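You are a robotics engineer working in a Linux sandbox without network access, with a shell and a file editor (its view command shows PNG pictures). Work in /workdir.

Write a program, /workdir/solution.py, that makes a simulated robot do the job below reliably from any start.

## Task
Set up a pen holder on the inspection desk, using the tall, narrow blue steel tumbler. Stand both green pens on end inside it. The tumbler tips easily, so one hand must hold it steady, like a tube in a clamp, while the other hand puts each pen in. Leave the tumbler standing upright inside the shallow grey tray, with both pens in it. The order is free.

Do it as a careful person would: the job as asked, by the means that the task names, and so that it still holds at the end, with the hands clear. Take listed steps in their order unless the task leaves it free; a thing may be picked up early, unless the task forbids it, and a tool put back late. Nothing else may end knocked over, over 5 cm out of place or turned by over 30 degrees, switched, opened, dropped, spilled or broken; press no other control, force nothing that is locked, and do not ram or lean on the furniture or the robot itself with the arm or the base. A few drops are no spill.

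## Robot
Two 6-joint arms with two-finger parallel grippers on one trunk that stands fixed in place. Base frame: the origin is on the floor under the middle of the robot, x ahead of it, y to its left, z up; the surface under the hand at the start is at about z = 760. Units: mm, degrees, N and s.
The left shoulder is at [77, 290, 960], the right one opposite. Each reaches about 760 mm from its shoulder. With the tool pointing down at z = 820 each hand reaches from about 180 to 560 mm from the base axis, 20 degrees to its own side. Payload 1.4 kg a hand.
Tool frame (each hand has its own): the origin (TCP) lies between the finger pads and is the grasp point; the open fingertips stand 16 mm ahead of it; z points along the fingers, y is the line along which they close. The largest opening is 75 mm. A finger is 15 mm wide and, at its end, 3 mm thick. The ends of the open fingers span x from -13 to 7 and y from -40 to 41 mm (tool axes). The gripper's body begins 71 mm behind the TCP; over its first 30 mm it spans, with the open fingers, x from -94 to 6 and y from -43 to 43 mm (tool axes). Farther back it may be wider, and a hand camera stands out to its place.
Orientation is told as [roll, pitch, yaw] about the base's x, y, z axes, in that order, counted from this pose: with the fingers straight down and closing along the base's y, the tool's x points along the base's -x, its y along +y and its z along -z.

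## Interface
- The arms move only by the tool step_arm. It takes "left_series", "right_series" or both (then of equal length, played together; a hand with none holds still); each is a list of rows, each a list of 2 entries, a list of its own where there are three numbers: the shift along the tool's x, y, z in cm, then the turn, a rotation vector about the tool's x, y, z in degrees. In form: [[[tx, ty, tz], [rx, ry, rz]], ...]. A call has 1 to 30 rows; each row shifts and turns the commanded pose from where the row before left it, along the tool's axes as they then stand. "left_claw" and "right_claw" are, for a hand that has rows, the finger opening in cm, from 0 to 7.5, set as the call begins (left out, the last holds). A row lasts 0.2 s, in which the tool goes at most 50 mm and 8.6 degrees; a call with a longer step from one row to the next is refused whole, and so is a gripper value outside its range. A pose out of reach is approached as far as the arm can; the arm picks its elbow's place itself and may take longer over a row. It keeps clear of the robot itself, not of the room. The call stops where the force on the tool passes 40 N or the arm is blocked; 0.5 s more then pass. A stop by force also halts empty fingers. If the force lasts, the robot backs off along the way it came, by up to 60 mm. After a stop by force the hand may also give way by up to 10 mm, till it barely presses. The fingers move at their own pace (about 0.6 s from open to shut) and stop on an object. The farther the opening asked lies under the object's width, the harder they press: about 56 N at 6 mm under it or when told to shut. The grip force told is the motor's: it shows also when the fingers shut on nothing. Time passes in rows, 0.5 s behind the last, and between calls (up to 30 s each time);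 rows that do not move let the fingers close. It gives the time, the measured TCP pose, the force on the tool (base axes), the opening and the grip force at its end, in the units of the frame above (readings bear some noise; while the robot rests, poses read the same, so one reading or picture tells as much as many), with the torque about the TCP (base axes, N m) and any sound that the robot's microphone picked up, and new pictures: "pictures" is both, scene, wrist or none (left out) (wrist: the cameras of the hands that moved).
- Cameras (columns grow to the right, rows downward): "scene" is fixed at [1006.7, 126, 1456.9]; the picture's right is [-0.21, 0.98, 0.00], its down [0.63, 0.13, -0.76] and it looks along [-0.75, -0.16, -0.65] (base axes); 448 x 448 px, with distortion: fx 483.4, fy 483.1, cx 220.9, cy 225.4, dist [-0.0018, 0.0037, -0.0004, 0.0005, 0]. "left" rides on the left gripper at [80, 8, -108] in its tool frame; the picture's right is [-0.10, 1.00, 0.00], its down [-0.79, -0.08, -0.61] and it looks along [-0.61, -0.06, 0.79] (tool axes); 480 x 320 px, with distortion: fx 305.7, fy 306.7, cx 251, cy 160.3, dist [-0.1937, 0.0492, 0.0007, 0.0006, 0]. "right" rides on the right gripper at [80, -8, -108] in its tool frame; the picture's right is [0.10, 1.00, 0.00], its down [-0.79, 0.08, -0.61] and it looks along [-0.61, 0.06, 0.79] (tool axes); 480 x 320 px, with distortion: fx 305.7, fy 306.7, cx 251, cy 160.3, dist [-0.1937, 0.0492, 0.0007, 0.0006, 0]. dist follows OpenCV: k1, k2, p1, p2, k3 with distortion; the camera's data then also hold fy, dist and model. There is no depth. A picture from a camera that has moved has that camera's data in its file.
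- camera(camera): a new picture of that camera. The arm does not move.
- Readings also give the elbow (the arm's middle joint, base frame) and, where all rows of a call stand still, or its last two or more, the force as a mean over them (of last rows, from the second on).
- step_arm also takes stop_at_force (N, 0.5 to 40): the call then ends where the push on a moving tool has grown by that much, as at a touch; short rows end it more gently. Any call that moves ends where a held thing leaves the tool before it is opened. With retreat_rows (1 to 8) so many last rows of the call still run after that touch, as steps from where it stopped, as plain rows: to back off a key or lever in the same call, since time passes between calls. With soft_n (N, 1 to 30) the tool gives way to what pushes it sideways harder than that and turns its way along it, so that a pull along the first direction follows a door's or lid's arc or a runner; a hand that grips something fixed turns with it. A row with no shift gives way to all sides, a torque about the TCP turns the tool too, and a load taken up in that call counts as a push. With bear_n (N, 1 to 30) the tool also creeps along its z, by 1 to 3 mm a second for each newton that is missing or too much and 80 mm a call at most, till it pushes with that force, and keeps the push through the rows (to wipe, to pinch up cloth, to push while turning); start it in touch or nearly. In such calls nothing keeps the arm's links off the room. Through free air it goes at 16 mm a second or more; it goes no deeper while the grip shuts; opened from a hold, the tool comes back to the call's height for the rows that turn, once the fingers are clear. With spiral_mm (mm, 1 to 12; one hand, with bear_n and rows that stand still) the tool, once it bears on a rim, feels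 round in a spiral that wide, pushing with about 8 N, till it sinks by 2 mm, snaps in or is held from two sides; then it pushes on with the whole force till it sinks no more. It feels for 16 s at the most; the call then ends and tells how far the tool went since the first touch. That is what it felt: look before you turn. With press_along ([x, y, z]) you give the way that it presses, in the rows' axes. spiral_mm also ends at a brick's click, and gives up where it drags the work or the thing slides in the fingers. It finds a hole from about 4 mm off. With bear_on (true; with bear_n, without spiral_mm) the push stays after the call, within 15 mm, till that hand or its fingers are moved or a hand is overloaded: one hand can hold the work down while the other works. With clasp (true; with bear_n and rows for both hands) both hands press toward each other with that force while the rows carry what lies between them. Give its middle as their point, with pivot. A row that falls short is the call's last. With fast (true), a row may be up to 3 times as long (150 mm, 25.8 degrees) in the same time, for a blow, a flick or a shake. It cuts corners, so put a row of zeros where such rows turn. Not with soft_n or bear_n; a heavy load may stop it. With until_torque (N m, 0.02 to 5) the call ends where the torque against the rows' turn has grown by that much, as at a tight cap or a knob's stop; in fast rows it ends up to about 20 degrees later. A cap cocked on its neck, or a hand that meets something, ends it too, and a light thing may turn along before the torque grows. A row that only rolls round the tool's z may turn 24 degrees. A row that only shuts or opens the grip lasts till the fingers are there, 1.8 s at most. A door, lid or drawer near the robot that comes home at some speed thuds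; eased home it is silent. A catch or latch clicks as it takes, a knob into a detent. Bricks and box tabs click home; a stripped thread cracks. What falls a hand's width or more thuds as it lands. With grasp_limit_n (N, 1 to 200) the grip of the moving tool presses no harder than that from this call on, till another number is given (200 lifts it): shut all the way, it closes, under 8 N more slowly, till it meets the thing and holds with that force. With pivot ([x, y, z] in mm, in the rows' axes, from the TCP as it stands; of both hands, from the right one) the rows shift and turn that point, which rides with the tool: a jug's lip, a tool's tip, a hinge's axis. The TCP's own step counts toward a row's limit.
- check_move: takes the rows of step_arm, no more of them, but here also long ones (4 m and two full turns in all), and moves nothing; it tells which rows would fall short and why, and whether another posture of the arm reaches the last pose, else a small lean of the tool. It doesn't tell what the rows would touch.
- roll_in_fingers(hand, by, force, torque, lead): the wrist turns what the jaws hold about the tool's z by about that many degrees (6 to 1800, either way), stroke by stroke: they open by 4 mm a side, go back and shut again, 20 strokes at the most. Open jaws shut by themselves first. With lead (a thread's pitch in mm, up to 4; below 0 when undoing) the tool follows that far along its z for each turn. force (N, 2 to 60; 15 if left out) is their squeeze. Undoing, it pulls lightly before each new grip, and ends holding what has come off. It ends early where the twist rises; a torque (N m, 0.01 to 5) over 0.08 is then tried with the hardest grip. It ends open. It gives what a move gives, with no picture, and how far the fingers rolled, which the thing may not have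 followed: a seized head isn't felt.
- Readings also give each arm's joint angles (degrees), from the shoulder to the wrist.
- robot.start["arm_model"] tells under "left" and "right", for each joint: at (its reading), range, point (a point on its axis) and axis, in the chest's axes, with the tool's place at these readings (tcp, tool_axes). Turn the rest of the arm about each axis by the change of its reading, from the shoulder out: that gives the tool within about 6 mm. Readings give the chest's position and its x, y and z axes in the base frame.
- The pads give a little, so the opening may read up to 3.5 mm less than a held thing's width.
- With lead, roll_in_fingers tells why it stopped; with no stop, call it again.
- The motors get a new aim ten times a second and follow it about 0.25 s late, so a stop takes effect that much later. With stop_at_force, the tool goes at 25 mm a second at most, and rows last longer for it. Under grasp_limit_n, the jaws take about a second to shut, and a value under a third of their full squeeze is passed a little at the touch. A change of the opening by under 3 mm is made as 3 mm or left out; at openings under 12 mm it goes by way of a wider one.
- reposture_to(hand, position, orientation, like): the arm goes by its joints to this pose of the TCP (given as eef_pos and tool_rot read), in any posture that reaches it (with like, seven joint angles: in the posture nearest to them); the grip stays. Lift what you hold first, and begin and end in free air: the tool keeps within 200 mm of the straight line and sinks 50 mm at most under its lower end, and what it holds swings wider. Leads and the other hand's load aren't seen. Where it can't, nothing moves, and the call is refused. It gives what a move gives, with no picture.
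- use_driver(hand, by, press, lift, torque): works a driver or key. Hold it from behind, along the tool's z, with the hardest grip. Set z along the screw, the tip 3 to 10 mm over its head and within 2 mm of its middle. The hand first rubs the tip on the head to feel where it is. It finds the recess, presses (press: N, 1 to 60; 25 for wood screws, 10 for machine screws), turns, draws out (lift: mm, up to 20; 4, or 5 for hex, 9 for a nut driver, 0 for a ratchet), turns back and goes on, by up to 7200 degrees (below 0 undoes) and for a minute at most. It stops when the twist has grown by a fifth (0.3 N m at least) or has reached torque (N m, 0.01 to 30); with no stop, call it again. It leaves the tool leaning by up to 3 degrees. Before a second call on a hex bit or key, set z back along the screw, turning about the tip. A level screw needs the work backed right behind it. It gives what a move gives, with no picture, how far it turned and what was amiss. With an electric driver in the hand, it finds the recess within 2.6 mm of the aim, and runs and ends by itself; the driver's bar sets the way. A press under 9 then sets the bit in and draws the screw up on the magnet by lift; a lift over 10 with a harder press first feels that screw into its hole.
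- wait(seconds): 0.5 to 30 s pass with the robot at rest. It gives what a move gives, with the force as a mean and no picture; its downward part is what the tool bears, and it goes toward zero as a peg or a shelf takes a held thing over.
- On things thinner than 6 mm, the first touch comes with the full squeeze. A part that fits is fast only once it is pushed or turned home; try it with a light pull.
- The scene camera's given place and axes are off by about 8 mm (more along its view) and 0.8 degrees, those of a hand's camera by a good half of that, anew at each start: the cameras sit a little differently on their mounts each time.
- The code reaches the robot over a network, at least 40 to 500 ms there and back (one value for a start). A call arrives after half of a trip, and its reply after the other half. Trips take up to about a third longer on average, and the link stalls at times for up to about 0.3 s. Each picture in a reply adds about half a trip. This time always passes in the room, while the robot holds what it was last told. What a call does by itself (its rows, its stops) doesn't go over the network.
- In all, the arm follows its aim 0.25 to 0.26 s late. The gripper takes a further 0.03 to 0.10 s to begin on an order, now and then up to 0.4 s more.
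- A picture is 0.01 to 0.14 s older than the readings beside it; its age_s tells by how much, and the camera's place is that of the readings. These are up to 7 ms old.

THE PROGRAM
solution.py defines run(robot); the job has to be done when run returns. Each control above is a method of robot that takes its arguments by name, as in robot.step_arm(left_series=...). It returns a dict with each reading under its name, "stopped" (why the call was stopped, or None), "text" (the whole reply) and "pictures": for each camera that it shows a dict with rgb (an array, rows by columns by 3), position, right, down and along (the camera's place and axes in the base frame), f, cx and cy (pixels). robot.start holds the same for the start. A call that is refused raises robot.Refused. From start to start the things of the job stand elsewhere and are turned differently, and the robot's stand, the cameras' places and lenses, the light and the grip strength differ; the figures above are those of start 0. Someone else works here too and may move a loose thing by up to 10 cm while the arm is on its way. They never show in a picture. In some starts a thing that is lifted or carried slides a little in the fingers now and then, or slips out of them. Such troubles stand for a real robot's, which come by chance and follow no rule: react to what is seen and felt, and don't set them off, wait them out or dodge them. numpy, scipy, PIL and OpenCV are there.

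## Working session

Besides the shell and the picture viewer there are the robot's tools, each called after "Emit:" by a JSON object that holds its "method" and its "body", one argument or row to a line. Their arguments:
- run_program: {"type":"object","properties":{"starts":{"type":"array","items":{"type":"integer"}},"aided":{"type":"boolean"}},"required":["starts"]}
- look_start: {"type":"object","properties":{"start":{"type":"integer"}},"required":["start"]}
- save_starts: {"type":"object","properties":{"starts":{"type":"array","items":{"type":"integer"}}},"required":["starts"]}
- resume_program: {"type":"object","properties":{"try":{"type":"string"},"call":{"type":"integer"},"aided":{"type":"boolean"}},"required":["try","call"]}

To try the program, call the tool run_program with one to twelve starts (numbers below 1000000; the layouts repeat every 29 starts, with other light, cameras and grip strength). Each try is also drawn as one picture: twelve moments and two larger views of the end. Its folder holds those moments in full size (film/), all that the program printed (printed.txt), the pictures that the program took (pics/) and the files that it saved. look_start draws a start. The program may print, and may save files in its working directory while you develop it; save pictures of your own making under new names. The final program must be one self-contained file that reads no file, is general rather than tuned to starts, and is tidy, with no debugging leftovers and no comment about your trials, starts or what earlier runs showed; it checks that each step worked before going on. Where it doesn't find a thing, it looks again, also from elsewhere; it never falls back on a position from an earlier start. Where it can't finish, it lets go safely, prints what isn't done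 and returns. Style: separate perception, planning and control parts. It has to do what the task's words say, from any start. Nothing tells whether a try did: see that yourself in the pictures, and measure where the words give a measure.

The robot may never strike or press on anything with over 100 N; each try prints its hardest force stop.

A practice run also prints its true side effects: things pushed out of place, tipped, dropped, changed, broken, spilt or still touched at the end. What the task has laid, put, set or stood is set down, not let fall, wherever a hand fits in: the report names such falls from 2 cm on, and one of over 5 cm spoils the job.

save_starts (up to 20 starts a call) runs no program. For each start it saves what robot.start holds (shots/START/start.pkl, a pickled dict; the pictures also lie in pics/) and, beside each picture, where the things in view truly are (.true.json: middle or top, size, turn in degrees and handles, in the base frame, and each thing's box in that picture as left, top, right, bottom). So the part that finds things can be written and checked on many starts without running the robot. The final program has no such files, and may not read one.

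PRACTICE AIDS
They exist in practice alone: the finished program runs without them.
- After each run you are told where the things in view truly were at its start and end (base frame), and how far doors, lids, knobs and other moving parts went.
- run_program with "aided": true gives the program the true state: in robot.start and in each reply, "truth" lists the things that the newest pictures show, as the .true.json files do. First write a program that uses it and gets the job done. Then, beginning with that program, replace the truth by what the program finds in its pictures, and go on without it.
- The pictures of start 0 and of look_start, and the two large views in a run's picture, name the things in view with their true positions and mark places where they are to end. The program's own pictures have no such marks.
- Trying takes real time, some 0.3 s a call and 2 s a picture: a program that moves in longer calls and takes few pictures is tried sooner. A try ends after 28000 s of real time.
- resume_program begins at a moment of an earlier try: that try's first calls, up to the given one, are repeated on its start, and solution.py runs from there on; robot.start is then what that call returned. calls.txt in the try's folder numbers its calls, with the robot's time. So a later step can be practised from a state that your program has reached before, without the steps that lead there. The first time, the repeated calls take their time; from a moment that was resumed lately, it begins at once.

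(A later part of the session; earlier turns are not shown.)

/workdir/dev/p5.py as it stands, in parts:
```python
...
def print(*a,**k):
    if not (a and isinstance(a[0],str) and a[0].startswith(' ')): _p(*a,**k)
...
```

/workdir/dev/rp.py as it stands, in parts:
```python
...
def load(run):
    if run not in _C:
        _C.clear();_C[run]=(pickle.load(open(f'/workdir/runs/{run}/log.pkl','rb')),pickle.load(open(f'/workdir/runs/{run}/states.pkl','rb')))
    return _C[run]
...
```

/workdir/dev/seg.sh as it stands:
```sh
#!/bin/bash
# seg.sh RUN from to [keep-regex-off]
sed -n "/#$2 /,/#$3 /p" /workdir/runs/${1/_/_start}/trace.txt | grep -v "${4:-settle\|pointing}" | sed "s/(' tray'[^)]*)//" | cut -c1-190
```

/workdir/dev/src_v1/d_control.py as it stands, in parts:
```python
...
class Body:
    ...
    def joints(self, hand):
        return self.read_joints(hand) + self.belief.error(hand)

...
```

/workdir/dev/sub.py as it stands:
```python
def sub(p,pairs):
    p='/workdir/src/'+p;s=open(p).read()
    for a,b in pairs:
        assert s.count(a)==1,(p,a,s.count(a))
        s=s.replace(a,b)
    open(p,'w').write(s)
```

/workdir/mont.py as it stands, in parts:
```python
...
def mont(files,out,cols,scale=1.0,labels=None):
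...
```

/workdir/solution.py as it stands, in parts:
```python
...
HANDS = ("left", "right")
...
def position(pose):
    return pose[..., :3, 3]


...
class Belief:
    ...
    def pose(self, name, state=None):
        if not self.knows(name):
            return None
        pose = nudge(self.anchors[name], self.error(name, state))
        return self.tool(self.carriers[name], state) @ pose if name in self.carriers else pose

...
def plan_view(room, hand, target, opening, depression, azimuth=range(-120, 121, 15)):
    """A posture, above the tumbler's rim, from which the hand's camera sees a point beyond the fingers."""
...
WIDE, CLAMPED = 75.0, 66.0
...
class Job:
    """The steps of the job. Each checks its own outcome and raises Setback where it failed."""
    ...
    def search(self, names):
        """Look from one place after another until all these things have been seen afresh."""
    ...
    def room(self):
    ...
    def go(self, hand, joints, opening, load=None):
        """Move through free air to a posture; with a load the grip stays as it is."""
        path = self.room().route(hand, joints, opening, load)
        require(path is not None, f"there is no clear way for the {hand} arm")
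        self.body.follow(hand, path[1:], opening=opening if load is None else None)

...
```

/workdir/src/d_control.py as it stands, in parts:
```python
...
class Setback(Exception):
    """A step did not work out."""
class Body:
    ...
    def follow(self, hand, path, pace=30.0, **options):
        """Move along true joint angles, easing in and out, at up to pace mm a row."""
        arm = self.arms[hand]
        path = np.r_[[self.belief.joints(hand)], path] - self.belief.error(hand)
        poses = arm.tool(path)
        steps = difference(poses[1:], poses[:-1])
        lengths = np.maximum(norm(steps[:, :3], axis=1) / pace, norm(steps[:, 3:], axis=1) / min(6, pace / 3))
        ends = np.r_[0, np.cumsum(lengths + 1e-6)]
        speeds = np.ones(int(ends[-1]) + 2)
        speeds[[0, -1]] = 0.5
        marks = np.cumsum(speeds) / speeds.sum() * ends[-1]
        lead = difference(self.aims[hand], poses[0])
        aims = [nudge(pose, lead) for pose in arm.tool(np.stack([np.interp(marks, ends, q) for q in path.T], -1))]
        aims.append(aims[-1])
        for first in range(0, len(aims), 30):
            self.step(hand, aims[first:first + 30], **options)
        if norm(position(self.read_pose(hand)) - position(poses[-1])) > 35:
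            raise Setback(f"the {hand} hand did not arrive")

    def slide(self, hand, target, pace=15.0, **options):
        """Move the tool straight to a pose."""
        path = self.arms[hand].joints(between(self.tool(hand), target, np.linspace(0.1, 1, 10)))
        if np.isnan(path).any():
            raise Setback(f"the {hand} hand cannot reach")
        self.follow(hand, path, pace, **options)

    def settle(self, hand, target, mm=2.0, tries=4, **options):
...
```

```bash
cd /workdir && cat > dev/au.py <<'E'
import pickle,sys,glob,numpy as np
for p in sys.argv[1:]:
    L=pickle.load(open(p+'/log.pkl','rb'));tilt=(0,0);inside=0;F=0;T=None;ptilt=[]
    for i,(_,a,r) in enumerate(L):
        if not isinstance(r,dict): continue
        F=max(F,*[np.linalg.norm(r[h+'_wrist_force']) for h in('left','right') if h+'_wrist_force' in r],0)
        tr=r.get('truth',[])
        for t in tr:
            if t['name']=='steel tumbler': T=t;tilt=max(tilt,(t['tilt'],i))
        if T: inside=max(inside,sum(t['name']=='pen' and np.hypot(*(np.array(t['centre'])-T['centre'])[:2])<24 and -22<t['centre'][2]-T['centre'][2]<-8 for t in tr))
    print(p[5:],'max tilt',tilt,'inside',inside,'F %.0f'%F)
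E
python3 dev/au.py runs/02[234]_*; dev/seg.sh 024_144 58 80 'pointing' | cut -c1-170
```

```text
022_start113 max tilt (4, 301) inside 2 F 9
022_start120 max tilt (3, 145) inside 1 F 9
022_start121 max tilt (3, 126) inside 1 F 8
022_start122 max tilt (3, 151) inside 1 F 8
022_start123 max tilt (4, 157) inside 2 F 9
022_start124 max tilt (3, 151) inside 2 F 8
022_start125 max tilt (3, 148) inside 1 F 9
022_start26 max tilt (3, 149) inside 2 F 8
023_start113 max tilt (4, 184) inside 1 F 8
023_start126 max tilt (3, 117) inside 1 F 7
023_start127 max tilt (3, 139) inside 2 F 9
023_start128 max tilt (4, 147) inside 2 F 8
023_start129 max tilt (3, 164) inside 2 F 12
023_start130 max tilt (3, 252) inside 1 F 8
023_start131 max tilt (16, 211) inside 1 F 12
023_start132 max tilt (3, 25) inside 2 F 8
023_start133 max tilt (3, 150) inside 1 F 10
023_start134 max tilt (4, 144) inside 2 F 11
023_start135 max tilt (3, 146) inside 1 F 8
023_start55 max tilt (4, 158) inside 2 F 10
024_start131 max tilt (3, 178) inside 2 F 10
024_start136 max tilt (5, 206) inside 1 F 10
024_start137 max tilt (3, 112) inside 2 F 13
024_start138 max tilt (3, 157) inside 1 F 9
024_start139 max tilt (2, 165) inside 1 F 9
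024_start140 max tilt (3, 201) inside 2 F 11
024_start141 max tilt (3, 170) inside 1 F 9
024_start142 max tilt (4, 149) inside 2 F 10
024_start143 max tilt (3, 48) inside 1 F 9
024_start144 max tilt (4, 187) inside 1 F 15
024_start145 max tilt (3, 182) inside 2 F 11
024_start146 max tilt (3, 143) inside 1 F 9
    #58 r n9  t 87.1 [482.3, 88.0, 1131.0] F [-5.6, -4.1, -2.4] w 8.8 43.6 
      settle [  2.9   2.3 -14.4  -1.3   1.3  -0.2]
    #59 r n3  t 88.2 [485.6, 91.3, 1116.1] F [-2.8, -2.5, -2.6] w 8.8 43.9 
      settle [ 0.5 -0.3  0.7  0.  -0.5  0.2]
    #60 camera right ('mbler', 506, 107, 850, -111, 0) ('pen', 507, 98, 1033, 71, 94) ('pen', 431, -38, 765, -24, 0) 
    #61 camera scene ('mbler', 506, 107, 850, -111, 0) ('pen', 507, 98, 1033, 71, 94) ('pen', 431, -38, 765, -24, 0) 
      fuse tumbler share 1.00/73 surprise 3 
      fuse pen 2 share 1.00/23 surprise 2 
      fuse pen 2 share 1.00/22 surprise 2 
      in hand scene [ 0.9 -0.1  0.4 -0.  -0.9  0. ] [ 500.7   99.  1031.5] [  4.   10.2 -99.4]
      settle [ -0.    0.1 -47.4  -0.5  -0.2   0.2]
    #62 r n7  t 90.6 [485.0, 93.7, 1056.3] F [0.0, 0.1, -1.0] w 8.8 43.7 
      settle [ 0.9 -2.1 12.   0.7 -1.5  0.1]
      settle [ 0.9 -2.1 12.   0.7 -1.5  0.1]
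    #63 r n4  t 92.0 [485.4, 92.3, 1065.2] F [-1.4, -0.6, -3.0] w 8.8 43.9 
      settle [ 0.1 -0.9  3.1  0.4 -0.2 -0.1]
    #64 camera right ('mbler', 506, 107, 850, -111, 0) ('pen', 506, 98, 982, 68, 93) ('pen', 431, -38, 765, -24, 0) 
    #65 camera scene ('mbler', 506, 107, 850, -111, 0) ('pen', 506, 98, 982, 68, 93) ('pen', 431, -38, 765, -24, 0) 
      fuse tumbler share 1.00/73 surprise 3 
      fuse pen 2 share 1.00/23 surprise 1 
      fuse pen 2 share 1.00/23 surprise 3 
      in hand scene [ 1.4 -0.1 -0.  -0.1 -0.   0.1] [500.3  97.7 980.7] [  3.4   7.5 -99.7]
      settle [  4.9  10.7 -56.6  -8.8   4.   -0.1]
    #66 r n7  t 94.5 [493.2, 105.2, 1025.4] F [-3.7, -4.0, -1.8] w 8.8 43.4 
      settle [  0.4   0.6 -16.6  -1.6   1.8  -0.1]
      settle [  0.4   0.6 -16.6  -1.6   1.8  -0.1]
    #67 r n4  t 95.8 [494.0, 107.0, 1007.9] F [-6.7, -5.4, -2.7] w 8.8 43.7 
      settle [ 0.7 -0.3  0.7  0.4 -0.1  0.1]
    #68 camera right ('mbler', 506, 107, 850, -111, 0) ('pen', 509, 100, 926, -114, 88) ('pen', 431, -38, 765, -24, 0) 
      fuse tumbler share 1.00/13 surprise 4 
      outside? [-0.5 -0.5 -0.5 -0.5 -0.5 -0.5]
      settle [ -1.   12.5 -18.4  -6.    3.1  -0.3]
    #69 r n6  t 97.7 [496.6, 124.4, 990.3] F [-9.3, -7.4, -4.2] w 8.8 43.9 
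      settle [-1.  -2.  -1.  -0.2  0.3 -0.1]
      settle [-1.  -2.  -1.  -0.2  0.3 -0.1]
    #70 r n3  t 98.9 [495.8, 123.5, 987.2] F [1.8, 1.9, 1.8] w 8.8 43.8 
      settle [ 0.  -1.   1.9  0.2 -0.3 -0.1]
      settle [ 0.  -1.   1.9  0.2 -0.3 -0.1]
    #71 r n3  t 100.1 [494.3, 121.1, 976.6] F [-2.8, -2.3, -2.4] w 8.8 43.6 
      settle [ 1.8  1.6 12.1  0.9 -1.3  0.2]
Setback: the pen does not go in.
    #72 r n2  t 101.0 [494.2, 121.2, 976.9] F [1.11, 0.61, -1.62] w 8.8 43.9 
    #73 r n10  t 103.6 [484.7, 95.7, 1123.0] F [-3.0, -2.5, -3.0] w 8.8 43.9 
    #74 r n7  t 105.6 [486.7, 96.0, 1195.8] F [-8.8, -5.3, -8.1] w 8.8 44.3 
    #75 camera scene ('mbler', 506, 107, 850, -111, 0) ('pen', 501, 102, 1068, 96, 93) ('pen', 431, -38, 765, -24, 0) 
      fuse tumbler share 1.00/72 surprise 2 
      gone? tray False 2.8
      fuse pen 1 share 1.00/36 surprise 5 
    #76 r n13  t 109.4 [469.7, 13.9, 988.5] F [6.5, 3.1, 2.2] w 8.8 43.7 
    #77 camera right ('mbler', 506, 107, 850, -111, 0) ('pen', 487, 18, 919, 143, 91) ('pen', 431, -38, 765, -24, 0) 
    #78 camera scene ('mbler', 506, 107, 850, -111, 0) ('pen', 484, 17, 914, 166, 91) ('pen', 431, -38, 765, -24, 0) 
      fuse tumbler share 0.92/24 surprise 8 
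      fuse tumbler share 1.00/73 surprise 3 
      fuse pen 2 share 1.00/25 surprise 1 
      fuse pen 2 share 1.00/18 surprise 1 
      in hand scene [ 0.2 -0.1  1.3 -0.1 -1.4  0.1] [482.5  11.6 920.6] [  -0.7    2.4 -100. ]
    #79 r n8  t 112.1 [459.8, 7.3, 1090.4] F [-1.0, 1.3, -2.3] w 8.8 43.5 
      settle [25.6 85.7  7.7  0.7  0.1 -0.7]
    #80 r n9  t 114.5 [483.6, 92.2, 1116.7] F [-5.6, -3.7, -3.7] w 8.8 44.2 
```

```bash
cd /workdir && cp -r src dev/src_v9 && cat build.py && python3 build.py final && awk 'length>120' solution.py; grep -n "print(\|open(\|truth\|pickle\|dbg\|import " solution.py; python3 - <<'E'
import ast,re
s=open('/workdir/solution.py').read();t=ast.parse(s)
names=set()
for n in ast.walk(t):
    if isinstance(n,(ast.FunctionDef,ast.ClassDef)): names.add(n.name)
    if isinstance(n,ast.Name) and isinstance(n.ctx,ast.Store): names.add(n.id)
    if isinstance(n,ast.arg): names.add(n.arg)
    if isinstance(n,ast.Attribute) and isinstance(n.ctx,ast.Store): names.add(n.attr)
print([n for n in names if len(re.findall(r'\b'+n+r'\b',s))<2])
for f in ast.walk(t):
    if isinstance(f,ast.FunctionDef):
        st={n.id for n in ast.walk(f) if isinstance(n,ast.Name) and isinstance(n.ctx,ast.Store)}|{a.arg for a in f.args.args}
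        ld={n.id for n in ast.walk(f) if isinstance(n,ast.Name) and isinstance(n.ctx,ast.Load)}
        u=st-ld-{'_','self','cls'}
        if u: print(f.name,u)
E
grep -n "^\s*#" solution.py | grep -v "=====" 
```

```text
import sys,glob
mode=sys.argv[1]
parts=sorted(glob.glob('/workdir/src/[a-e]_*.py'))
s=''.join(open(f).read() for f in parts)
if mode=='final':
    s=''.join(l for l in s.splitlines(True) if not l.rstrip().endswith('#dbg')).rstrip()+'\n'
else:
    for f in sys.argv[2:]: s+=open('/workdir/dev/'+f).read()
    s+=open('/workdir/dev/harness.py').read()
compile(s,'solution.py','exec');open('/workdir/solution.py','w').write(s);print(len(s.splitlines()),'lines')
2014 lines
5:from collections import namedtuple
6:from contextlib import suppress
7:from copy import copy
9:import cv2
10:import numpy as np
11:from numpy.linalg import inv, norm
12:from scipy.linalg import block_diag
13:from scipy.spatial.transform import Rotation
1974:                print(f"Setback: {trouble}.")
2010:        print(f"Not done: {'; '.join(job.left_undone())}.")
2012:        print("Not sure: the tumbler stands in the tray, but a pen was lost at its mouth and may not be inside.")
2014:        print("Done: both pens stand in the tumbler, and the tumbler stands in the tray.")
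['run']
outline {'eye'}
is_gone {'picture', 'pose'}
22:# Geometry
156:# Sections through a wedge-shaped finger: tool z, thickness, tool x of the sloping edge.
174:# Perception
801:# Planning
972:# ---- The right hand takes a pen by its button end, leaning so that the fingertips can follow it into
973:# ---- the tumbler. A pen that lies badly for this is first laid down elsewhere.
1096:# ---- The left hand holds the tumbler from the side, just under its shoulder.
1230:# Control
1521:# The job
1550:    # ---- Looking
1601:    # ---- Getting about
1622:    # ---- The tumbler
1738:    # ---- The pens
1903:    # ---- The whole job
```

```bash
cd /workdir && python3 - <<'E'
exec(open('/workdir/dev/sub.py').read())
sub('d_control.py',[
('''        if np.isnan(path).any():
            raise Setback(f"the {hand} hand cannot reach")
        self.follow(hand, path, pace, **options)
''','''        self.follow(hand, path, pace, **options)
'''),
('''        arm = self.arms[hand]
        path = np.r_[[self.belief.joints(hand)], path]''','''        if np.isnan(path).any():
            raise Setback(f"the {hand} hand cannot reach")
        arm = self.arms[hand]
        path = np.r_[[self.belief.joints(hand)], path]''')])
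E
rm -rf dev/src_v9; cp -r src dev/src_v9; python3 build.py final; md5sum solution.py
```

```text
2014 lines
86c8fb6e13601a5bc6aae06d1574e00c  solution.py
```

Emit:
{"method": "run_program", "body": {
  "starts": [200,201,202,203,204,205,206,207,208,209]
}}

```text
start 200: the program ran to its end; ended at 309 s after 181 calls; force stops 0; side effects: none; picture: runs/025_start200/film.png
truly, at the start (base frame, mm): steel tumbler middle [459.0, -35.0, 850.0], turned -55.0 degrees; pen middle [489.0, -263.0, 765.0], turned 2.0 degrees; pen middle [325.0, -33.0, 765.0], turned 104.0 degrees; sample tray top [421.0, 181.0, 768.0], turned -122.0 degrees; sample tray middle [421.0, 181.0, 780.0], turned -122.0 degrees; cord route card middle [610.0, 230.0, 760.0], turned -90.0 degrees; ink pad middle [650.0, 50.0, 768.0], turned -90.0 degrees; head route card middle [610.0, -100.0, 760.0], turned -87.0 degrees; QC PASS stamp middle [610.0, 380.0, 799.0], turned -90.0 degrees
truly, at the end (base frame, mm): steel tumbler middle [425.0, 181.0, 858.0], turned -13.0 degrees; pen middle [426.0, 193.0, 845.0], turned -89.0 degrees; pen middle [419.0, 181.0, 841.0], turned -78.0 degrees; sample tray middle [421.0, 181.0, 780.0], turned -122.0 degrees; cord route card middle [610.0, 230.0, 760.0], turned -90.0 degrees; grey rag middle [682.0, -425.0, 773.0], its own corners [[654.0, -333.0, 761.0], [716.0, -415.0, 762.0], [702.0, -538.0, 764.0], [593.0, -433.0, 762.0]], 38% lying open
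truly, parts that move: qc desk right drawer slides from 0 (shut) to 427 (open) mm: 0 at the start, 0 to 0 on the way, 0 at the end
Setback: the pen has been moved.
Done: both pens stand in the tumbler, and the tumbler stands in the tray.

start 201: the program ran to its end; ended at 259 s after 169 calls; force stops 0; side effects: none; picture: runs/025_start201/film.png
truly, at the start (base frame, mm): steel tumbler middle [464.0, 77.0, 850.0], turned -155.0 degrees; pen middle [389.0, -398.0, 765.0], turned -102.0 degrees; flask top [464.0, 77.0, 768.0], turned -155.0 degrees; pen middle [358.0, -178.0, 765.0], turned -155.0 degrees; sample tray top [412.0, 296.0, 768.0], turned -74.0 degrees; sample tray middle [412.0, 296.0, 780.0], turned -74.0 degrees; head route card middle [610.0, -150.0, 760.0], turned -87.0 degrees; cord route card middle [610.0, 180.0, 760.0], turned -90.0 degrees; QC PASS stamp middle [610.0, 330.0, 799.0], turned -90.0 degrees; ink pad middle [650.0, 0.0, 768.0], turned -90.0 degrees; qc desk right drawer middle [544.0, -248.0, 604.0], slid to 0.0 (shut 0.0, open 427.0); carbon brush middle [730.0, -260.0, 767.0], turned -93.0 degrees; rocker switch middle [740.0, -180.0, 774.0], turned -102.0 degrees
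truly, at the end (base frame, mm): steel tumbler middle [415.0, 295.0, 858.0], turned -75.0 degrees; pen middle [407.0, 287.0, 844.0], turned 23.0 degrees; pen middle [413.0, 297.0, 843.0], turned -4.0 degrees; sample tray middle [412.0, 296.0, 780.0], turned -74.0 degrees; QC PASS stamp middle [610.0, 330.0, 799.0], turned -90.0 degrees; cord route card middle [610.0, 180.0, 760.0], turned -90.0 degrees
truly, parts that move: qc desk right drawer slides from 0 (shut) to 427 (open) mm: 0 at the start, 0 to 0 on the way, 0 at the end; qc desk left drawer slides from 0 (shut) to 427 (open) mm: 0 at the start, 0 to 0 on the way, 0 at the end
Done: both pens stand in the tumbler, and the tumbler stands in the tray.

start 202: the program ran to its end; ended at 294 s after 197 calls; force stops 0; side effects: none; picture: runs/025_start202/film.png
truly, at the start (base frame, mm): steel tumbler middle [504.0, 107.0, 850.0], turned -112.0 degrees; pen middle [429.0, -217.0, 765.0], turned -123.0 degrees; pen middle [431.0, -38.0, 765.0], turned -24.0 degrees; sample tray top [460.0, 269.0, 768.0], turned -88.0 degrees; sample tray middle [460.0, 269.0, 780.0], turned -88.0 degrees; cord route card middle [610.0, 280.0, 760.0], turned -90.0 degrees; head route card middle [610.0, -50.0, 760.0], turned -87.0 degrees; ink pad middle [650.0, 100.0, 768.0], turned -90.0 degrees; QC PASS stamp middle [610.0, 430.0, 799.0], turned -90.0 degrees; qc desk right drawer middle [544.0, -148.0, 604.0], slid to 0.0 (shut 0.0, open 427.0)
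truly, at the end (base frame, mm): steel tumbler middle [470.0, 269.0, 858.0], turned -34.0 degrees; sample tray middle [460.0, 269.0, 780.0], turned -88.0 degrees; cord route card middle [610.0, 280.0, 760.0], turned -90.0 degrees; grey rag middle [682.0, -375.0, 773.0], its own corners [[654.0, -283.0, 761.0], [716.0, -365.0, 762.0], [702.0, -488.0, 764.0], [593.0, -383.0, 762.0]], 38% lying open
truly, parts that move: qc desk right drawer slides from 0 (shut) to 427 (open) mm: 0 at the start, 0 to 0 on the way, 0 at the end; qc desk left drawer slides from 0 (shut) to 427 (open) mm: 0 at the start, 0 to 0 on the way, 0 at the end
Setback: stopped in row 7 (left hand): the held thing left the tool; the commanded pose is now the measured one.
Setback: the tumbler slid in the fingers and was set down.
Done: both pens stand in the tumbler, and the tumbler stands in the tray.

start 203: the program ran to its end; ended at 262 s after 165 calls; force stops 0; side effects: none; picture: runs/025_start203/film.png
truly, at the start (base frame, mm): steel tumbler middle [345.0, 8.0, 850.0], turned 156.0 degrees; pen middle [507.0, -242.0, 765.0], turned 7.0 degrees; pen middle [488.0, -130.0, 765.0], turned 154.0 degrees; sample tray top [451.0, 229.0, 768.0], turned 63.0 degrees; sample tray middle [451.0, 229.0, 780.0], turned 63.0 degrees; cord route card middle [610.0, 180.0, 760.0], turned -90.0 degrees; head route card middle [610.0, -150.0, 760.0], turned -87.0 degrees; ink pad middle [650.0, 0.0, 768.0], turned -90.0 degrees; QC PASS stamp middle [610.0, 330.0, 799.0], turned -90.0 degrees; qc desk right drawer middle [544.0, -248.0, 604.0], slid to 0.0 (shut 0.0, open 427.0)
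truly, at the end (base frame, mm): steel tumbler middle [464.0, 231.0, 858.0], turned -170.0 degrees; pen middle [459.0, 239.0, 844.0], turned -65.0 degrees; flask top [464.0, 231.0, 776.0], turned -170.0 degrees; pen middle [469.0, 233.0, 842.0], turned -79.0 degrees; sample tray middle [451.0, 229.0, 780.0], turned 63.0 degrees; QC PASS stamp middle [610.0, 330.0, 799.0], turned -90.0 degrees; grey rag middle [682.0, -475.0, 773.0], its own corners [[654.0, -383.0, 761.0], [716.0, -465.0, 762.0], [702.0, -588.0, 764.0], [593.0, -483.0, 762.0]], 38% lying open; cord route card middle [610.0, 180.0, 760.0], turned -90.0 degrees
truly, parts that move: qc desk right drawer slides from 0 (shut) to 427 (open) mm: 0 at the start, 0 to 0 on the way, 0 at the end; qc desk left drawer slides from 0 (shut) to 427 (open) mm: 0 at the start, 0 to 0 on the way, 0 at the end
Done: both pens stand in the tumbler, and the tumbler stands in the tray.

start 204: the program ran to its end; ended at 285 s after 151 calls; force stops 0; side effects: none; picture: runs/025_start204/film.png
truly, at the start (base frame, mm): steel tumbler middle [351.0, 95.0, 850.0], turned 67.0 degrees; pen middle [294.0, -161.0, 765.0], turned -143.0 degrees; flask top [351.0, 95.0, 768.0], turned 67.0 degrees; pen middle [426.0, -55.0, 765.0], turned 95.0 degrees; sample tray top [370.0, 371.0, 768.0], turned -11.0 degrees; sample tray middle [370.0, 371.0, 780.0], turned -11.0 degrees; head route card middle [560.0, -50.0, 760.0], turned -87.0 degrees; cord route card middle [560.0, 280.0, 760.0], turned -90.0 degrees; ink pad middle [600.0, 100.0, 768.0], turned -90.0 degrees; QC PASS stamp middle [560.0, 430.0, 799.0], turned -90.0 degrees; qc desk right drawer middle [494.0, -147.0, 604.0],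 slid to 0.0 (shut 0.0, open 427.0)
truly, at the end (base frame, mm): steel tumbler middle [378.0, 375.0, 858.0], turned 122.0 degrees; flask top [378.0, 375.0, 776.0], turned 122.0 degrees; sample tray top [370.0, 371.0, 768.0], turned -11.0 degrees; sample tray middle [370.0, 371.0, 780.0], turned -11.0 degrees; cord route card middle [560.0, 280.0, 760.0], turned -90.0 degrees; grey rag middle [632.0, -375.0, 773.0], its own corners [[604.0, -283.0, 761.0], [666.0, -365.0, 762.0], [652.0, -488.0, 764.0], [543.0, -383.0, 762.0]], 38% lying open
truly, parts that move: qc desk right drawer slides from 0 (shut) to 427 (open) mm: 0 at the start, 0 to 0 on the way, 0 at the end; qc desk left drawer slides from 0 (shut) to 427 (open) mm: 0 at the start, 0 to 0 on the way, 0 at the end
Done: both pens stand in the tumbler, and the tumbler stands in the tray.

start 205: the program ran to its end; ended at 526 s after 318 calls; force stops 0; side effects: none; picture: runs/025_start205/film.png
truly, at the start (base frame, mm): steel tumbler middle [563.0, 13.0, 850.0], turned 32.0 degrees; pen middle [558.0, -119.0, 765.0], turned -84.0 degrees; flask top [563.0, 13.0, 768.0], turned 32.0 degrees; pen middle [434.0, -45.0, 765.0], turned 59.0 degrees; sample tray top [490.0, 198.0, 768.0], turned 92.0 degrees; sample tray middle [490.0, 198.0, 780.0], turned 92.0 degrees; ink pad middle [700.0, 100.0, 768.0], turned -90.0 degrees; cord route card middle [660.0, 280.0, 760.0], turned -90.0 degrees; head route card middle [660.0, -50.0, 760.0], turned -87.0 degrees
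truly, at the end (base frame, mm): steel tumbler middle [499.0, 199.0, 858.0], turned 55.0 degrees; sample tray top [490.0, 198.0, 768.0], turned 92.0 degrees; sample tray middle [490.0, 198.0, 780.0], turned 92.0 degrees; QC PASS stamp middle [660.0, 430.0, 799.0], turned -90.0 degrees; cord route card middle [660.0, 280.0, 760.0], turned -90.0 degrees
truly, parts that move: qc desk right drawer slides from 0 (shut) to 427 (open) mm: 0 at the start, 0 to 0 on the way, 0 at the end
Setback: the pen is not where it was.
Setback: stopped in row 6 (right hand): the held thing left the tool; the commanded pose is now the measured one.
Done: both pens stand in the tumbler, and the tumbler stands in the tray.

start 206: the program ran to its end; ended at 293 s after 182 calls; force stops 0; side effects: none; picture: runs/025_start206/film.png
truly, at the start (base frame, mm): steel tumbler middle [564.0, -66.0, 850.0], turned 90.0 degrees; pen middle [473.0, -352.0, 765.0], turned 135.0 degrees; flask top [564.0, -66.0, 768.0], turned 90.0 degrees; pen middle [428.0, -47.0, 765.0], turned -76.0 degrees; sample tray top [518.0, 214.0, 768.0], turned 90.0 degrees; sample tray middle [518.0, 214.0, 780.0], turned 90.0 degrees
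truly, at the end (base frame, mm): steel tumbler middle [522.0, 219.0, 858.0], turned -179.0 degrees; pen middle [513.0, 222.0, 844.0], turned -31.0 degrees; sample tray middle [518.0, 214.0, 780.0], turned 90.0 degrees; QC PASS stamp middle [660.0, 380.0, 799.0], turned -90.0 degrees
truly, parts that move: qc desk right drawer slides from 0 (shut) to 427 (open) mm: 0 at the start, 0 to 0 on the way, 0 at the end
Setback: the pen is not where it was.
Done: both pens stand in the tumbler, and the tumbler stands in the tray.

start 207: the program ran to its end; ended at 296 s after 167 calls; force stops 0; side effects: none; picture: runs/025_start207/film.png
truly, at the start (base frame, mm): steel tumbler middle [315.0, 68.0, 850.0], turned 85.0 degrees; pen middle [376.0, -317.0, 765.0], turned -124.0 degrees; flask top [315.0, 68.0, 768.0], turned 85.0 degrees; pen middle [306.0, -162.0, 765.0], turned -66.0 degrees; sample tray top [384.0, 311.0, 768.0], turned 98.0 degrees; sample tray middle [384.0, 311.0, 780.0], turned 98.0 degrees; ink pad middle [600.0, 50.0, 768.0], turned -90.0 degrees; cord route card middle [560.0, 230.0, 760.0], turned -90.0 degrees; head route card middle [560.0, -100.0, 760.0], turned -87.0 degrees; QC PASS stamp middle [560.0, 380.0, 799.0], turned -90.0 degrees
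truly, at the end (base frame, mm): steel tumbler middle [391.0, 308.0, 858.0], turned 128.0 degrees; flask top [391.0, 308.0, 776.0], turned 128.0 degrees; sample tray top [384.0, 311.0, 768.0], turned 98.0 degrees; sample tray middle [384.0, 311.0, 780.0], turned 98.0 degrees; cord route card middle [560.0, 230.0, 760.0], turned -90.0 degrees; grey rag middle [632.0, -425.0, 773.0], its own corners [[604.0, -333.0, 761.0], [666.0, -415.0, 762.0], [652.0, -538.0, 764.0], [543.0, -433.0, 762.0]], 38% lying open
truly, parts that move: qc desk left drawer slides from 0 (shut) to 427 (open) mm: 0 at the start, 0 to 0 on the way, 0 at the end; qc desk right drawer slides from 0 (shut) to 427 (open) mm: 0 at the start, 0 to 0 on the way, 0 at the end
Done: both pens stand in the tumbler, and the tumbler stands in the tray.

start 208: the program ran to its end; ended at 230 s after 152 calls; force stops 0; side effects: none; picture: runs/025_start208/film.png
truly, at the start (base frame, mm): steel tumbler middle [518.0, 47.0, 850.0], turned -162.0 degrees; pen middle [465.0, -209.0, 765.0], turned 106.0 degrees; flask top [518.0, 47.0, 768.0], turned -162.0 degrees; pen middle [330.0, -115.0, 765.0], turned -102.0 degrees; sample tray top [427.0, 211.0, 768.0], turned 171.0 degrees; sample tray middle [427.0, 211.0, 780.0], turned 171.0 degrees; ink pad middle [650.0, 100.0, 768.0], turned -90.0 degrees; head route card middle [610.0, -50.0, 760.0], turned -87.0 degrees; cord route card middle [610.0, 280.0, 760.0], turned -90.0 degrees
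truly, at the end (base frame, mm): steel tumbler middle [430.0, 216.0, 858.0], turned -143.0 degrees; flask top [430.0, 216.0, 776.0], turned -143.0 degrees; pen middle [435.0, 214.0, 841.0], turned -107.0 degrees; sample tray top [427.0, 211.0, 768.0], turned 171.0 degrees; sample tray middle [427.0, 211.0, 780.0], turned 171.0 degrees; QC PASS stamp middle [610.0, 430.0, 799.0], turned -90.0 degrees; cord route card middle [610.0, 280.0, 760.0], turned -90.0 degrees
truly, parts that move: qc desk left drawer slides from 0 (shut) to 427 (open) mm: 0 at the start, 0 to 0 on the way, 0 at the end; qc desk right drawer slides from 0 (shut) to 427 (open) mm: 0 at the start, 0 to 0 on the way, 0 at the end
Done: both pens stand in the tumbler, and the tumbler stands in the tray.

start 209: the program ran to its end; ended at 283 s after 173 calls; force stops 0; side effects: none; picture: runs/025_start209/film.png
truly, at the start (base frame, mm): steel tumbler middle [371.0, 36.0, 850.0], turned 32.0 degrees; pen middle [471.0, -313.0, 765.0], turned -12.0 degrees; flask top [371.0, 36.0, 768.0], turned 32.0 degrees; pen middle [513.0, -91.0, 765.0], turned 110.0 degrees; sample tray top [449.0, 195.0, 768.0], turned 171.0 degrees; sample tray middle [449.0, 195.0, 780.0], turned 171.0 degrees; ink pad middle [650.0, 50.0, 768.0], turned -90.0 degrees; cord route card middle [610.0, 230.0, 760.0], turned -90.0 degrees; head route card middle [610.0, -100.0, 760.0], turned -87.0 degrees
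truly, at the end (base frame, mm): steel tumbler middle [453.0, 193.0, 858.0], turned 23.0 degrees; flask top [453.0, 193.0, 776.0], turned 23.0 degrees; sample tray top [449.0, 195.0, 768.0], turned 171.0 degrees; sample tray middle [449.0, 195.0, 780.0], turned 171.0 degrees; QC PASS stamp middle [610.0, 380.0, 799.0], turned -90.0 degrees; cord route card middle [610.0, 230.0, 760.0], turned -90.0 degrees
truly, parts that move: qc desk left drawer slides from 0 (shut) to 427 (open) mm: 0 at the start, 0 to 0 on the way, 0 at the end; qc desk right drawer slides from 0 (shut) to 427 (open) mm: 0 at the start, 0 to 0 on the way, 0 at the end
Done: both pens stand in the tumbler, and the tumbler stands in the tray.
```

```bash
cd /workdir && md5sum solution.py && ls runs/025_start205 && ls runs/025_start205/pics | tail -12 && ls runs/025_start205/film && head -c 1500 runs/025_start205/calls.txt; cat mont.py
```

```text
86c8fb6e13601a5bc6aae06d1574e00c  solution.py
calls.txt
film
film.png
pics
printed.txt
solution.py
332_scene.json
332_scene.png
335_scene.json
335_scene.png
338_scene.json
338_scene.png
344_scene.json
344_scene.png
346_left.json
346_left.png
347_scene.json
347_scene.png
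00_0s.png
01_53s.png
02_90s.png
03_161s.png
04_268s.png
05_347s.png
06_378s.png
07_427s.png
08_471s.png
09_492s.png
10_506s.png
11_526s.png
1 5.2 s step_arm
2 7.5 s step_arm
3 7.7 s camera
4 10.4 s step_arm
5 10.6 s camera
6 13.1 s step_arm
7 14.3 s step_arm
8 14.5 s camera
9 16.1 s step_arm
10 17.4 s step_arm
11 17.6 s camera
12 19.8 s step_arm
13 20.0 s camera
14 22.6 s step_arm
15 23.6 s step_arm
16 23.8 s camera
17 28.1 s step_arm
18 30.0 s step_arm
19 31.7 s step_arm
20 31.8 s camera
21 34.3 s step_arm
22 34.5 s camera
23 42.0 s step_arm
24 43.2 s step_arm
25 45.3 s step_arm
26 45.4 s camera
27 48.1 s step_arm
28 48.3 s camera
29 51.2 s step_arm
30 53.3 s step_arm
31 53.5 s camera
32 57.6 s step_arm
33 59.5 s step_arm
34 61.2 s step_arm
35 61.3 s camera
36 65.1 s step_arm
37 67.0 s step_arm
38 67.2 s camera
39 69.7 s step_arm
40 69.9 s camera
41 72.8 s step_arm
42 74.9 s step_arm
43 75.1 s camera
44 80.6 s step_arm
45 81.9 s step_arm
46 82.0 s camera
47 83.9 s step_arm
48 85.2 s step_arm
49 86.4 s step_arm
50 86.6 s camera
51 87.9 s step_arm
52 89.6 s step_arm
53 89.7 s camera
54 90.5 s camera
55 96.7 s step_arm
56 98.6 s step_arm
57 100.4 s step_arm
58 102.1 s step_arm
59 102.3 s camera
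60 106.0 s step_arm
61 106.2 s camera
62 108.7 s step_arm
63 110.2 s step_arm
64 110.4 s camera
65 113.2 s step_arm
66 115.3 s step_arm
67 115.5 s camera
68 120.5 s step_arm
69 121.7 s step_arm
70 121.9 s camera
71 123.9 s step_arm
72 125.2 s step_arm
73 125.3 s camera
74 126.9 s step_arm
75 128.1 s step_arm
76 130.2 s step_arm
77 132.3 s step_arm
78 132.5 s camera
79 136.2 s step_arm
80 137.3 s step_arm
81 138.8 s step_arm
import sys,cv2,numpy as np
def mont(files,out,cols,scale=1.0,labels=None):
    ims=[cv2.imread(f) if isinstance(f,str) else f for f in files]
    h=max(i.shape[0] for i in ims);w=max(i.shape[1] for i in ims)
    rows=(len(ims)+cols-1)//cols
    M=np.zeros((rows*h,cols*w,3),np.uint8)
    for k,i in enumerate(ims):
        i=i.copy()
        if labels: cv2.putText(i,str(labels[k]),(4,16),0,0.55,(0,0,255),2)
        M[k//cols*h:k//cols*h+i.shape[0],k%cols*w:k%cols*w+i.shape[1]]=i
    if scale!=1: M=cv2.resize(M,None,fx=scale,fy=scale,interpolation=cv2.INTER_AREA if scale<1 else cv2.INTER_CUBIC)
    cv2.imwrite(out,M)
if __name__=='__main__':
    mont(sys.argv[4:],sys.argv[1],int(sys.argv[2]),float(sys.argv[3]),[f.split('/')[-1][:-4] for f in sys.argv[4:]])
def logmont(items,out,cols,scale=1.0):
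    import pickle
    L=[];N=[];C={}
    for run,i,c in items:
        if run not in C: C[run]=pickle.load(open(f'/workdir/runs/{run}/log.pkl','rb'))
        L.append(np.ascontiguousarray(C[run][i][2]['pictures'][c]['rgb'][...,::-1]));N.append(f'{run[-4:]} {i}')
    mont(L,out,cols,scale,N)
```

```bash
cd /workdir && cat > dev/vf.py <<'E'
# verification sheet: last right-hand picture, last left-hand picture, last scene picture
import sys,glob,cv2,numpy as np
sys.path.append('/workdir');from mont import mont
ims=[];ids=[]
g=lambda f:(255*(cv2.imread(f)/255.)**.6).astype(np.uint8)
for p in sys.argv[1:]:
    r=sorted(glob.glob(p+'/pics/*_right.png'))[-1];s=sorted(glob.glob(p+'/pics/*_scene.png'))[-1]
    ims.append(np.hstack([g(r)[:,90:410],cv2.resize(g(s)[110:430,20:340],(320,320))]));ids.append(p.split('start')[-1])
mont(ims,'/workdir/pics/m1.png',3,0.9,ids)
E
python3 dev/vf.py runs/025_start20*
```

```text
(no output)
```

View /workdir/pics/m1.png

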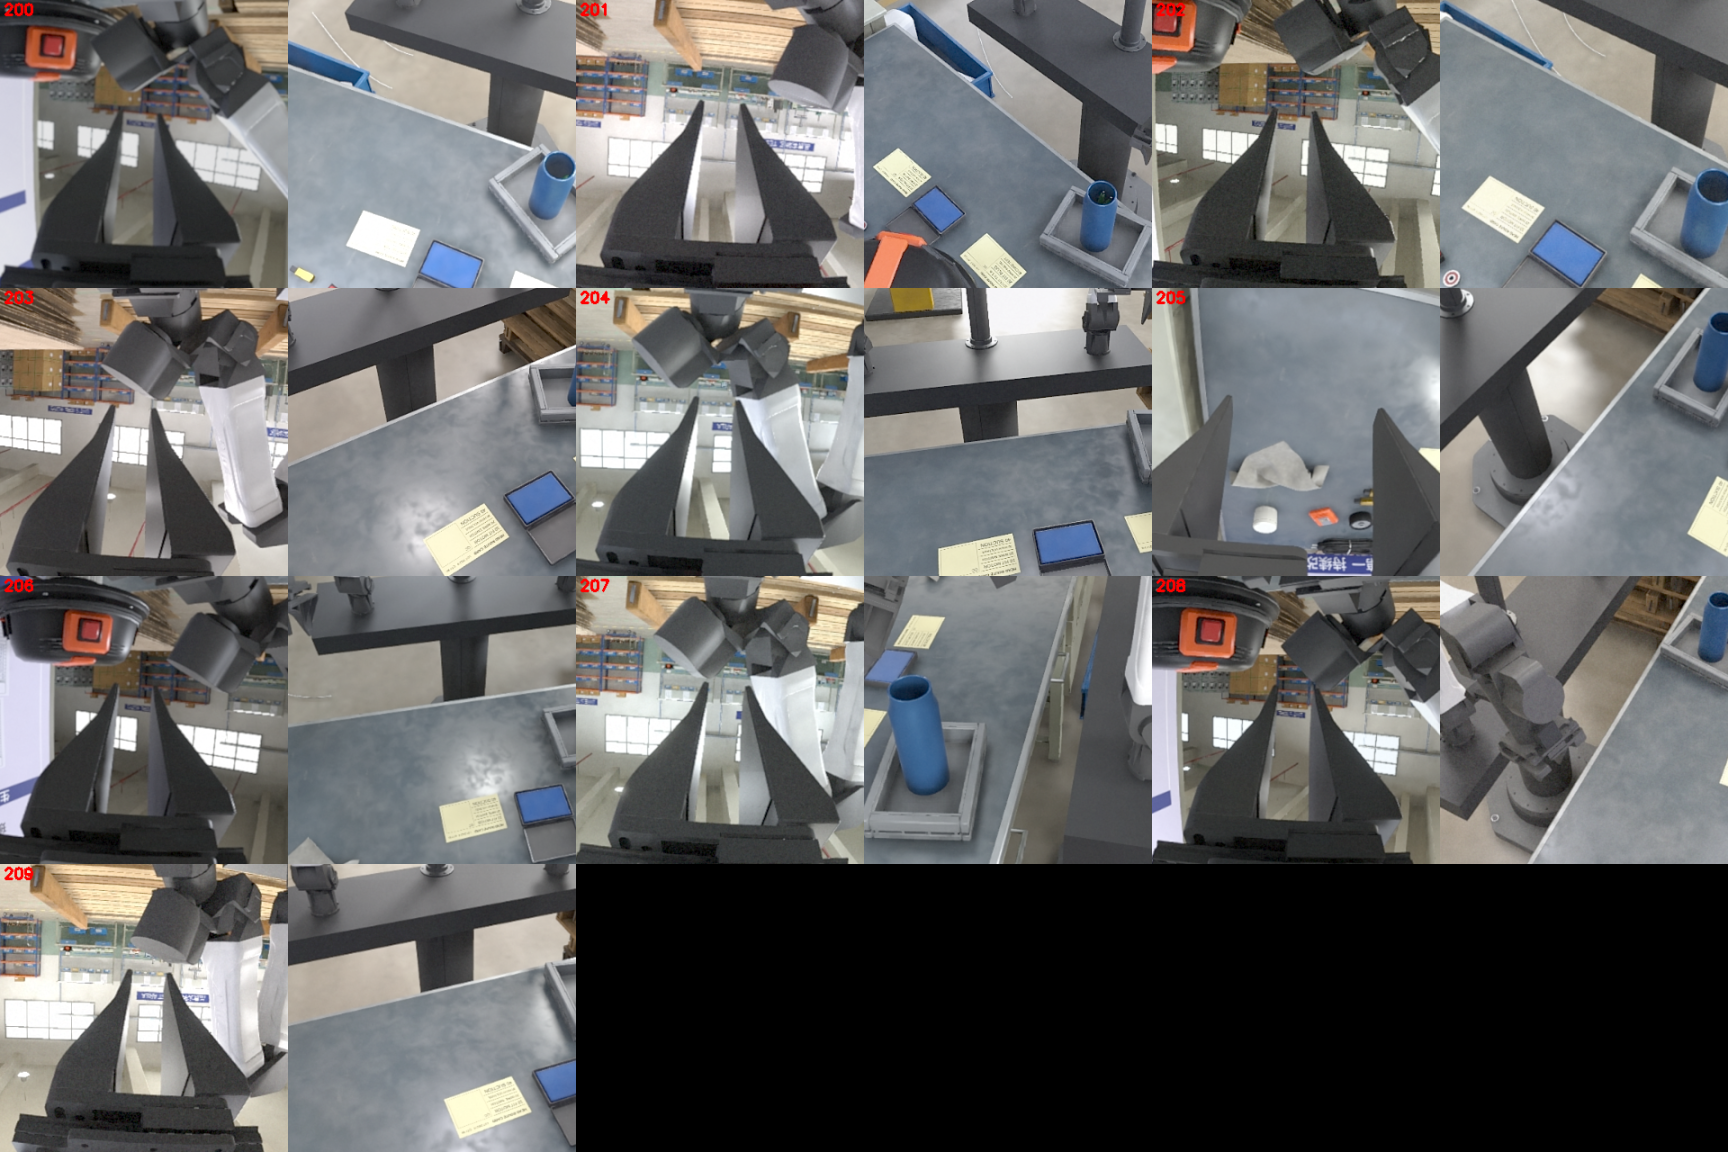

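```bash
cd /workdir && cp solution.py dev/final_v9.py && cat > dev/peek.py <<'E'


def run(robot):
    class Wrapped:
        Refused, step_arm, camera = robot.Refused, robot.step_arm, robot.camera
        start = dict(robot.start, pictures={c: robot.camera(camera=c)["pictures"][c] for c in ("scene",) + HANDS})
    job = Job(Wrapped)
    job.search(["tumbler"])
    mouth = position(job.belief.pose("tumbler")) + [0, 0, 150]
    for depression in ((85, 90), (78,), (70,)):
        plan = plan_view(job.room(), "left", mouth, WIDE, depression)
        if plan is not None:
            job.go("left", plan.joints[0], WIDE)
            reply = robot.camera(camera="left")
            print([(t["name"], t["centre"], t.get("tilt")) for t in reply.get("truth", []) if t["name"] in ("pen", "steel tumbler")])
            return
E
cat dev/final_v9.py dev/peek.py > solution.py; for s in 202 204 205 206 207 208 209; do tail -1 runs/025_start$s/calls.txt; done
```

```text
197 294.1 s camera
151 284.6 s step_arm
318 526.4 s step_arm
182 292.4 s camera
167 295.5 s camera
152 230.1 s camera
173 282.5 s step_arm
```

Emit:
{"method": "resume_program", "body": {
  "try": "025_start205",
  "call": 318,
  "aided": true
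}}

```text
start 205: the program ran to its end; ended at 534 s after 6 calls; force stops 0; side effects: none; picture: runs/026_start205/film.png
truly, at the start (base frame, mm): steel tumbler middle [563.0, 13.0, 850.0], turned 32.0 degrees; pen middle [558.0, -119.0, 765.0], turned -84.0 degrees; flask top [563.0, 13.0, 768.0], turned 32.0 degrees; pen middle [434.0, -45.0, 765.0], turned 59.0 degrees; sample tray top [490.0, 198.0, 768.0], turned 92.0 degrees; sample tray middle [490.0, 198.0, 780.0], turned 92.0 degrees; ink pad middle [700.0, 100.0, 768.0], turned -90.0 degrees; cord route card middle [660.0, 280.0, 760.0], turned -90.0 degrees; head route card middle [660.0, -50.0, 760.0], turned -87.0 degrees
truly, at the end (base frame, mm): steel tumbler middle [499.0, 199.0, 858.0], turned 55.0 degrees; pen middle [496.0, 191.0, 841.0], turned -12.0 degrees; pen middle [488.0, 200.0, 844.0], turned -28.0 degrees; sample tray middle [490.0, 198.0, 780.0], turned 92.0 degrees; cord route card middle [660.0, 280.0, 760.0], turned -90.0 degrees; ink pad middle [700.0, 100.0, 768.0], turned -90.0 degrees; QC PASS stamp middle [660.0, 430.0, 799.0], turned -90.0 degrees; head route card middle [660.0, -50.0, 760.0], turned -87.0 degrees; sample motor head middle [910.0, 310.0, 897.0], turned -55.0 degrees
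truly, parts that move: qc desk right drawer slides from 0 (shut) to 427 (open) mm: 0 at the start, 0 to 0 on the way, 0 at the end; qc desk left drawer slides from 0 (shut) to 427 (open) mm: 0 at the start, 0 to 0 on the way, 0 at the end
[('steel tumbler', [499.0, 199.0, 858.0], 0), ('pen', [496.0, 191.0, 841.0], 72), ('pen', [488.0, 200.0, 844.0], 80)]
```

Emit:
{"method": "resume_program", "body": {
  "try": "025_start202",
  "call": 197,
  "aided": true
}}

```text
start 202: the program ran to its end; ended at 302 s after 6 calls; force stops 0; side effects: none; picture: runs/027_start202/film.png
truly, at the start (base frame, mm): steel tumbler middle [504.0, 107.0, 850.0], turned -112.0 degrees; pen middle [429.0, -217.0, 765.0], turned -123.0 degrees; pen middle [431.0, -38.0, 765.0], turned -24.0 degrees; sample tray top [460.0, 269.0, 768.0], turned -88.0 degrees; sample tray middle [460.0, 269.0, 780.0], turned -88.0 degrees; cord route card middle [610.0, 280.0, 760.0], turned -90.0 degrees; head route card middle [610.0, -50.0, 760.0], turned -87.0 degrees; ink pad middle [650.0, 100.0, 768.0], turned -90.0 degrees; QC PASS stamp middle [610.0, 430.0, 799.0], turned -90.0 degrees; qc desk right drawer middle [544.0, -148.0, 604.0], slid to 0.0 (shut 0.0, open 427.0)
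truly, at the end (base frame, mm): steel tumbler middle [470.0, 269.0, 858.0], turned -34.0 degrees; pen middle [469.0, 279.0, 844.0], turned -45.0 degrees; flask top [470.0, 269.0, 776.0], turned -34.0 degrees; pen middle [478.0, 271.0, 841.0], turned -70.0 degrees; sample tray top [460.0, 269.0, 768.0], turned -88.0 degrees; sample tray middle [460.0, 269.0, 780.0], turned -88.0 degrees; cord route card middle [610.0, 280.0, 760.0], turned -90.0 degrees; ink pad middle [650.0, 100.0, 768.0], turned -90.0 degrees; grey rag middle [682.0, -375.0, 773.0], its own corners [[654.0, -283.0, 761.0], [716.0, -365.0, 762.0], [702.0, -488.0, 764.0], [593.0, -383.0, 762.0]], 38% lying open; sample motor head middle [860.0, 310.0, 897.0], turned -55.0 degrees; head route card middle [610.0, -50.0, 760.0], turned -87.0 degrees
truly, parts that move: qc desk right drawer slides from 0 (shut) to 427 (open) mm: 0 at the start, 0 to 0 on the way, 0 at the end; qc desk left drawer slides from 0 (shut) to 427 (open) mm: 0 at the start, 0 to 0 on the way, 0 at the end
[('steel tumbler', [470.0, 269.0, 858.0], 0), ('pen', [469.0, 279.0, 844.0], 76), ('pen', [478.0, 271.0, 841.0], 67)]
```

Emit:
{"method": "resume_program", "body": {
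  "try": "025_start204",
  "call": 151,
  "aided": true
}}

```text
start 204: the program ran to its end; ended at 296 s after 6 calls; force stops 0; side effects: none; picture: runs/028_start204/film.png
truly, at the start (base frame, mm): steel tumbler middle [351.0, 95.0, 850.0], turned 67.0 degrees; pen middle [294.0, -161.0, 765.0], turned -143.0 degrees; flask top [351.0, 95.0, 768.0], turned 67.0 degrees; pen middle [426.0, -55.0, 765.0], turned 95.0 degrees; sample tray top [370.0, 371.0, 768.0], turned -11.0 degrees; sample tray middle [370.0, 371.0, 780.0], turned -11.0 degrees; head route card middle [560.0, -50.0, 760.0], turned -87.0 degrees; cord route card middle [560.0, 280.0, 760.0], turned -90.0 degrees; ink pad middle [600.0, 100.0, 768.0], turned -90.0 degrees; QC PASS stamp middle [560.0, 430.0, 799.0], turned -90.0 degrees; qc desk right drawer middle [494.0, -147.0, 604.0], slid to 0.0 (shut 0.0, open 427.0)
truly, at the end (base frame, mm): steel tumbler middle [378.0, 375.0, 858.0], turned 122.0 degrees; pen middle [371.0, 368.0, 842.0], turned -22.0 degrees; flask top [378.0, 375.0, 776.0], turned 122.0 degrees; pen middle [370.0, 379.0, 844.0], turned -33.0 degrees; sample tray top [370.0, 371.0, 768.0], turned -11.0 degrees; sample tray middle [370.0, 371.0, 780.0], turned -11.0 degrees; QC PASS stamp middle [560.0, 430.0, 799.0], turned -90.0 degrees; cord route card middle [560.0, 280.0, 760.0], turned -90.0 degrees; grey rag middle [632.0, -375.0, 773.0], its own corners [[604.0, -283.0, 761.0], [666.0, -365.0, 762.0], [652.0, -488.0, 764.0], [543.0, -383.0, 762.0]], 38% lying open; ink pad middle [600.0, 100.0, 768.0], turned -90.0 degrees
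truly, parts that move: qc desk right drawer slides from 0 (shut) to 427 (open) mm: 0 at the start, 0 to 0 on the way, 0 at the end; qc desk left drawer slides from 0 (shut) to 427 (open) mm: 0 at the start, 0 to 0 on the way, 0 at the end
[('steel tumbler', [378.0, 375.0, 858.0], 0), ('pen', [371.0, 368.0, 842.0], 73), ('pen', [370.0, 379.0, 844.0], 77)]
```

Emit:
{"method": "resume_program", "body": {
  "try": "025_start206",
  "call": 182,
  "aided": true
}}

```text
start 206: the program ran to its end; ended at 300 s after 6 calls; force stops 0; side effects: none; picture: runs/029_start206/film.png
truly, at the start (base frame, mm): steel tumbler middle [564.0, -66.0, 850.0], turned 90.0 degrees; pen middle [473.0, -352.0, 765.0], turned 135.0 degrees; flask top [564.0, -66.0, 768.0], turned 90.0 degrees; pen middle [428.0, -47.0, 765.0], turned -76.0 degrees; sample tray top [518.0, 214.0, 768.0], turned 90.0 degrees; sample tray middle [518.0, 214.0, 780.0], turned 90.0 degrees
truly, at the end (base frame, mm): steel tumbler middle [522.0, 219.0, 858.0], turned -179.0 degrees; pen middle [513.0, 222.0, 844.0], turned -31.0 degrees; pen middle [517.0, 210.0, 842.0], turned -20.0 degrees; sample tray middle [518.0, 214.0, 780.0], turned 90.0 degrees; cord route card middle [660.0, 230.0, 760.0], turned -90.0 degrees; QC PASS stamp middle [660.0, 380.0, 799.0], turned -90.0 degrees; ink pad middle [700.0, 50.0, 768.0], turned -90.0 degrees; sample motor head middle [910.0, 260.0, 897.0], turned -55.0 degrees; inspection form middle [730.0, 530.0, 760.0], its own corners [[621.0, 598.0, 760.0], [629.0, 451.0, 761.0], [839.0, 461.0, 760.0], [831.0, 609.0, 760.0]], 100% lying open; head route card middle [660.0, -100.0, 760.0], turned -87.0 degrees
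truly, parts that move: qc desk right drawer slides from 0 (shut) to 427 (open) mm: 0 at the start, 0 to 0 on the way, 0 at the end; qc desk left drawer slides from 0 (shut) to 427 (open) mm: 0 at the start, 0 to 0 on the way, 0 at the end
[('steel tumbler', [522.0, 219.0, 858.0], 0), ('pen', [513.0, 222.0, 844.0], 82), ('pen', [517.0, 210.0, 842.0], 70)]
```

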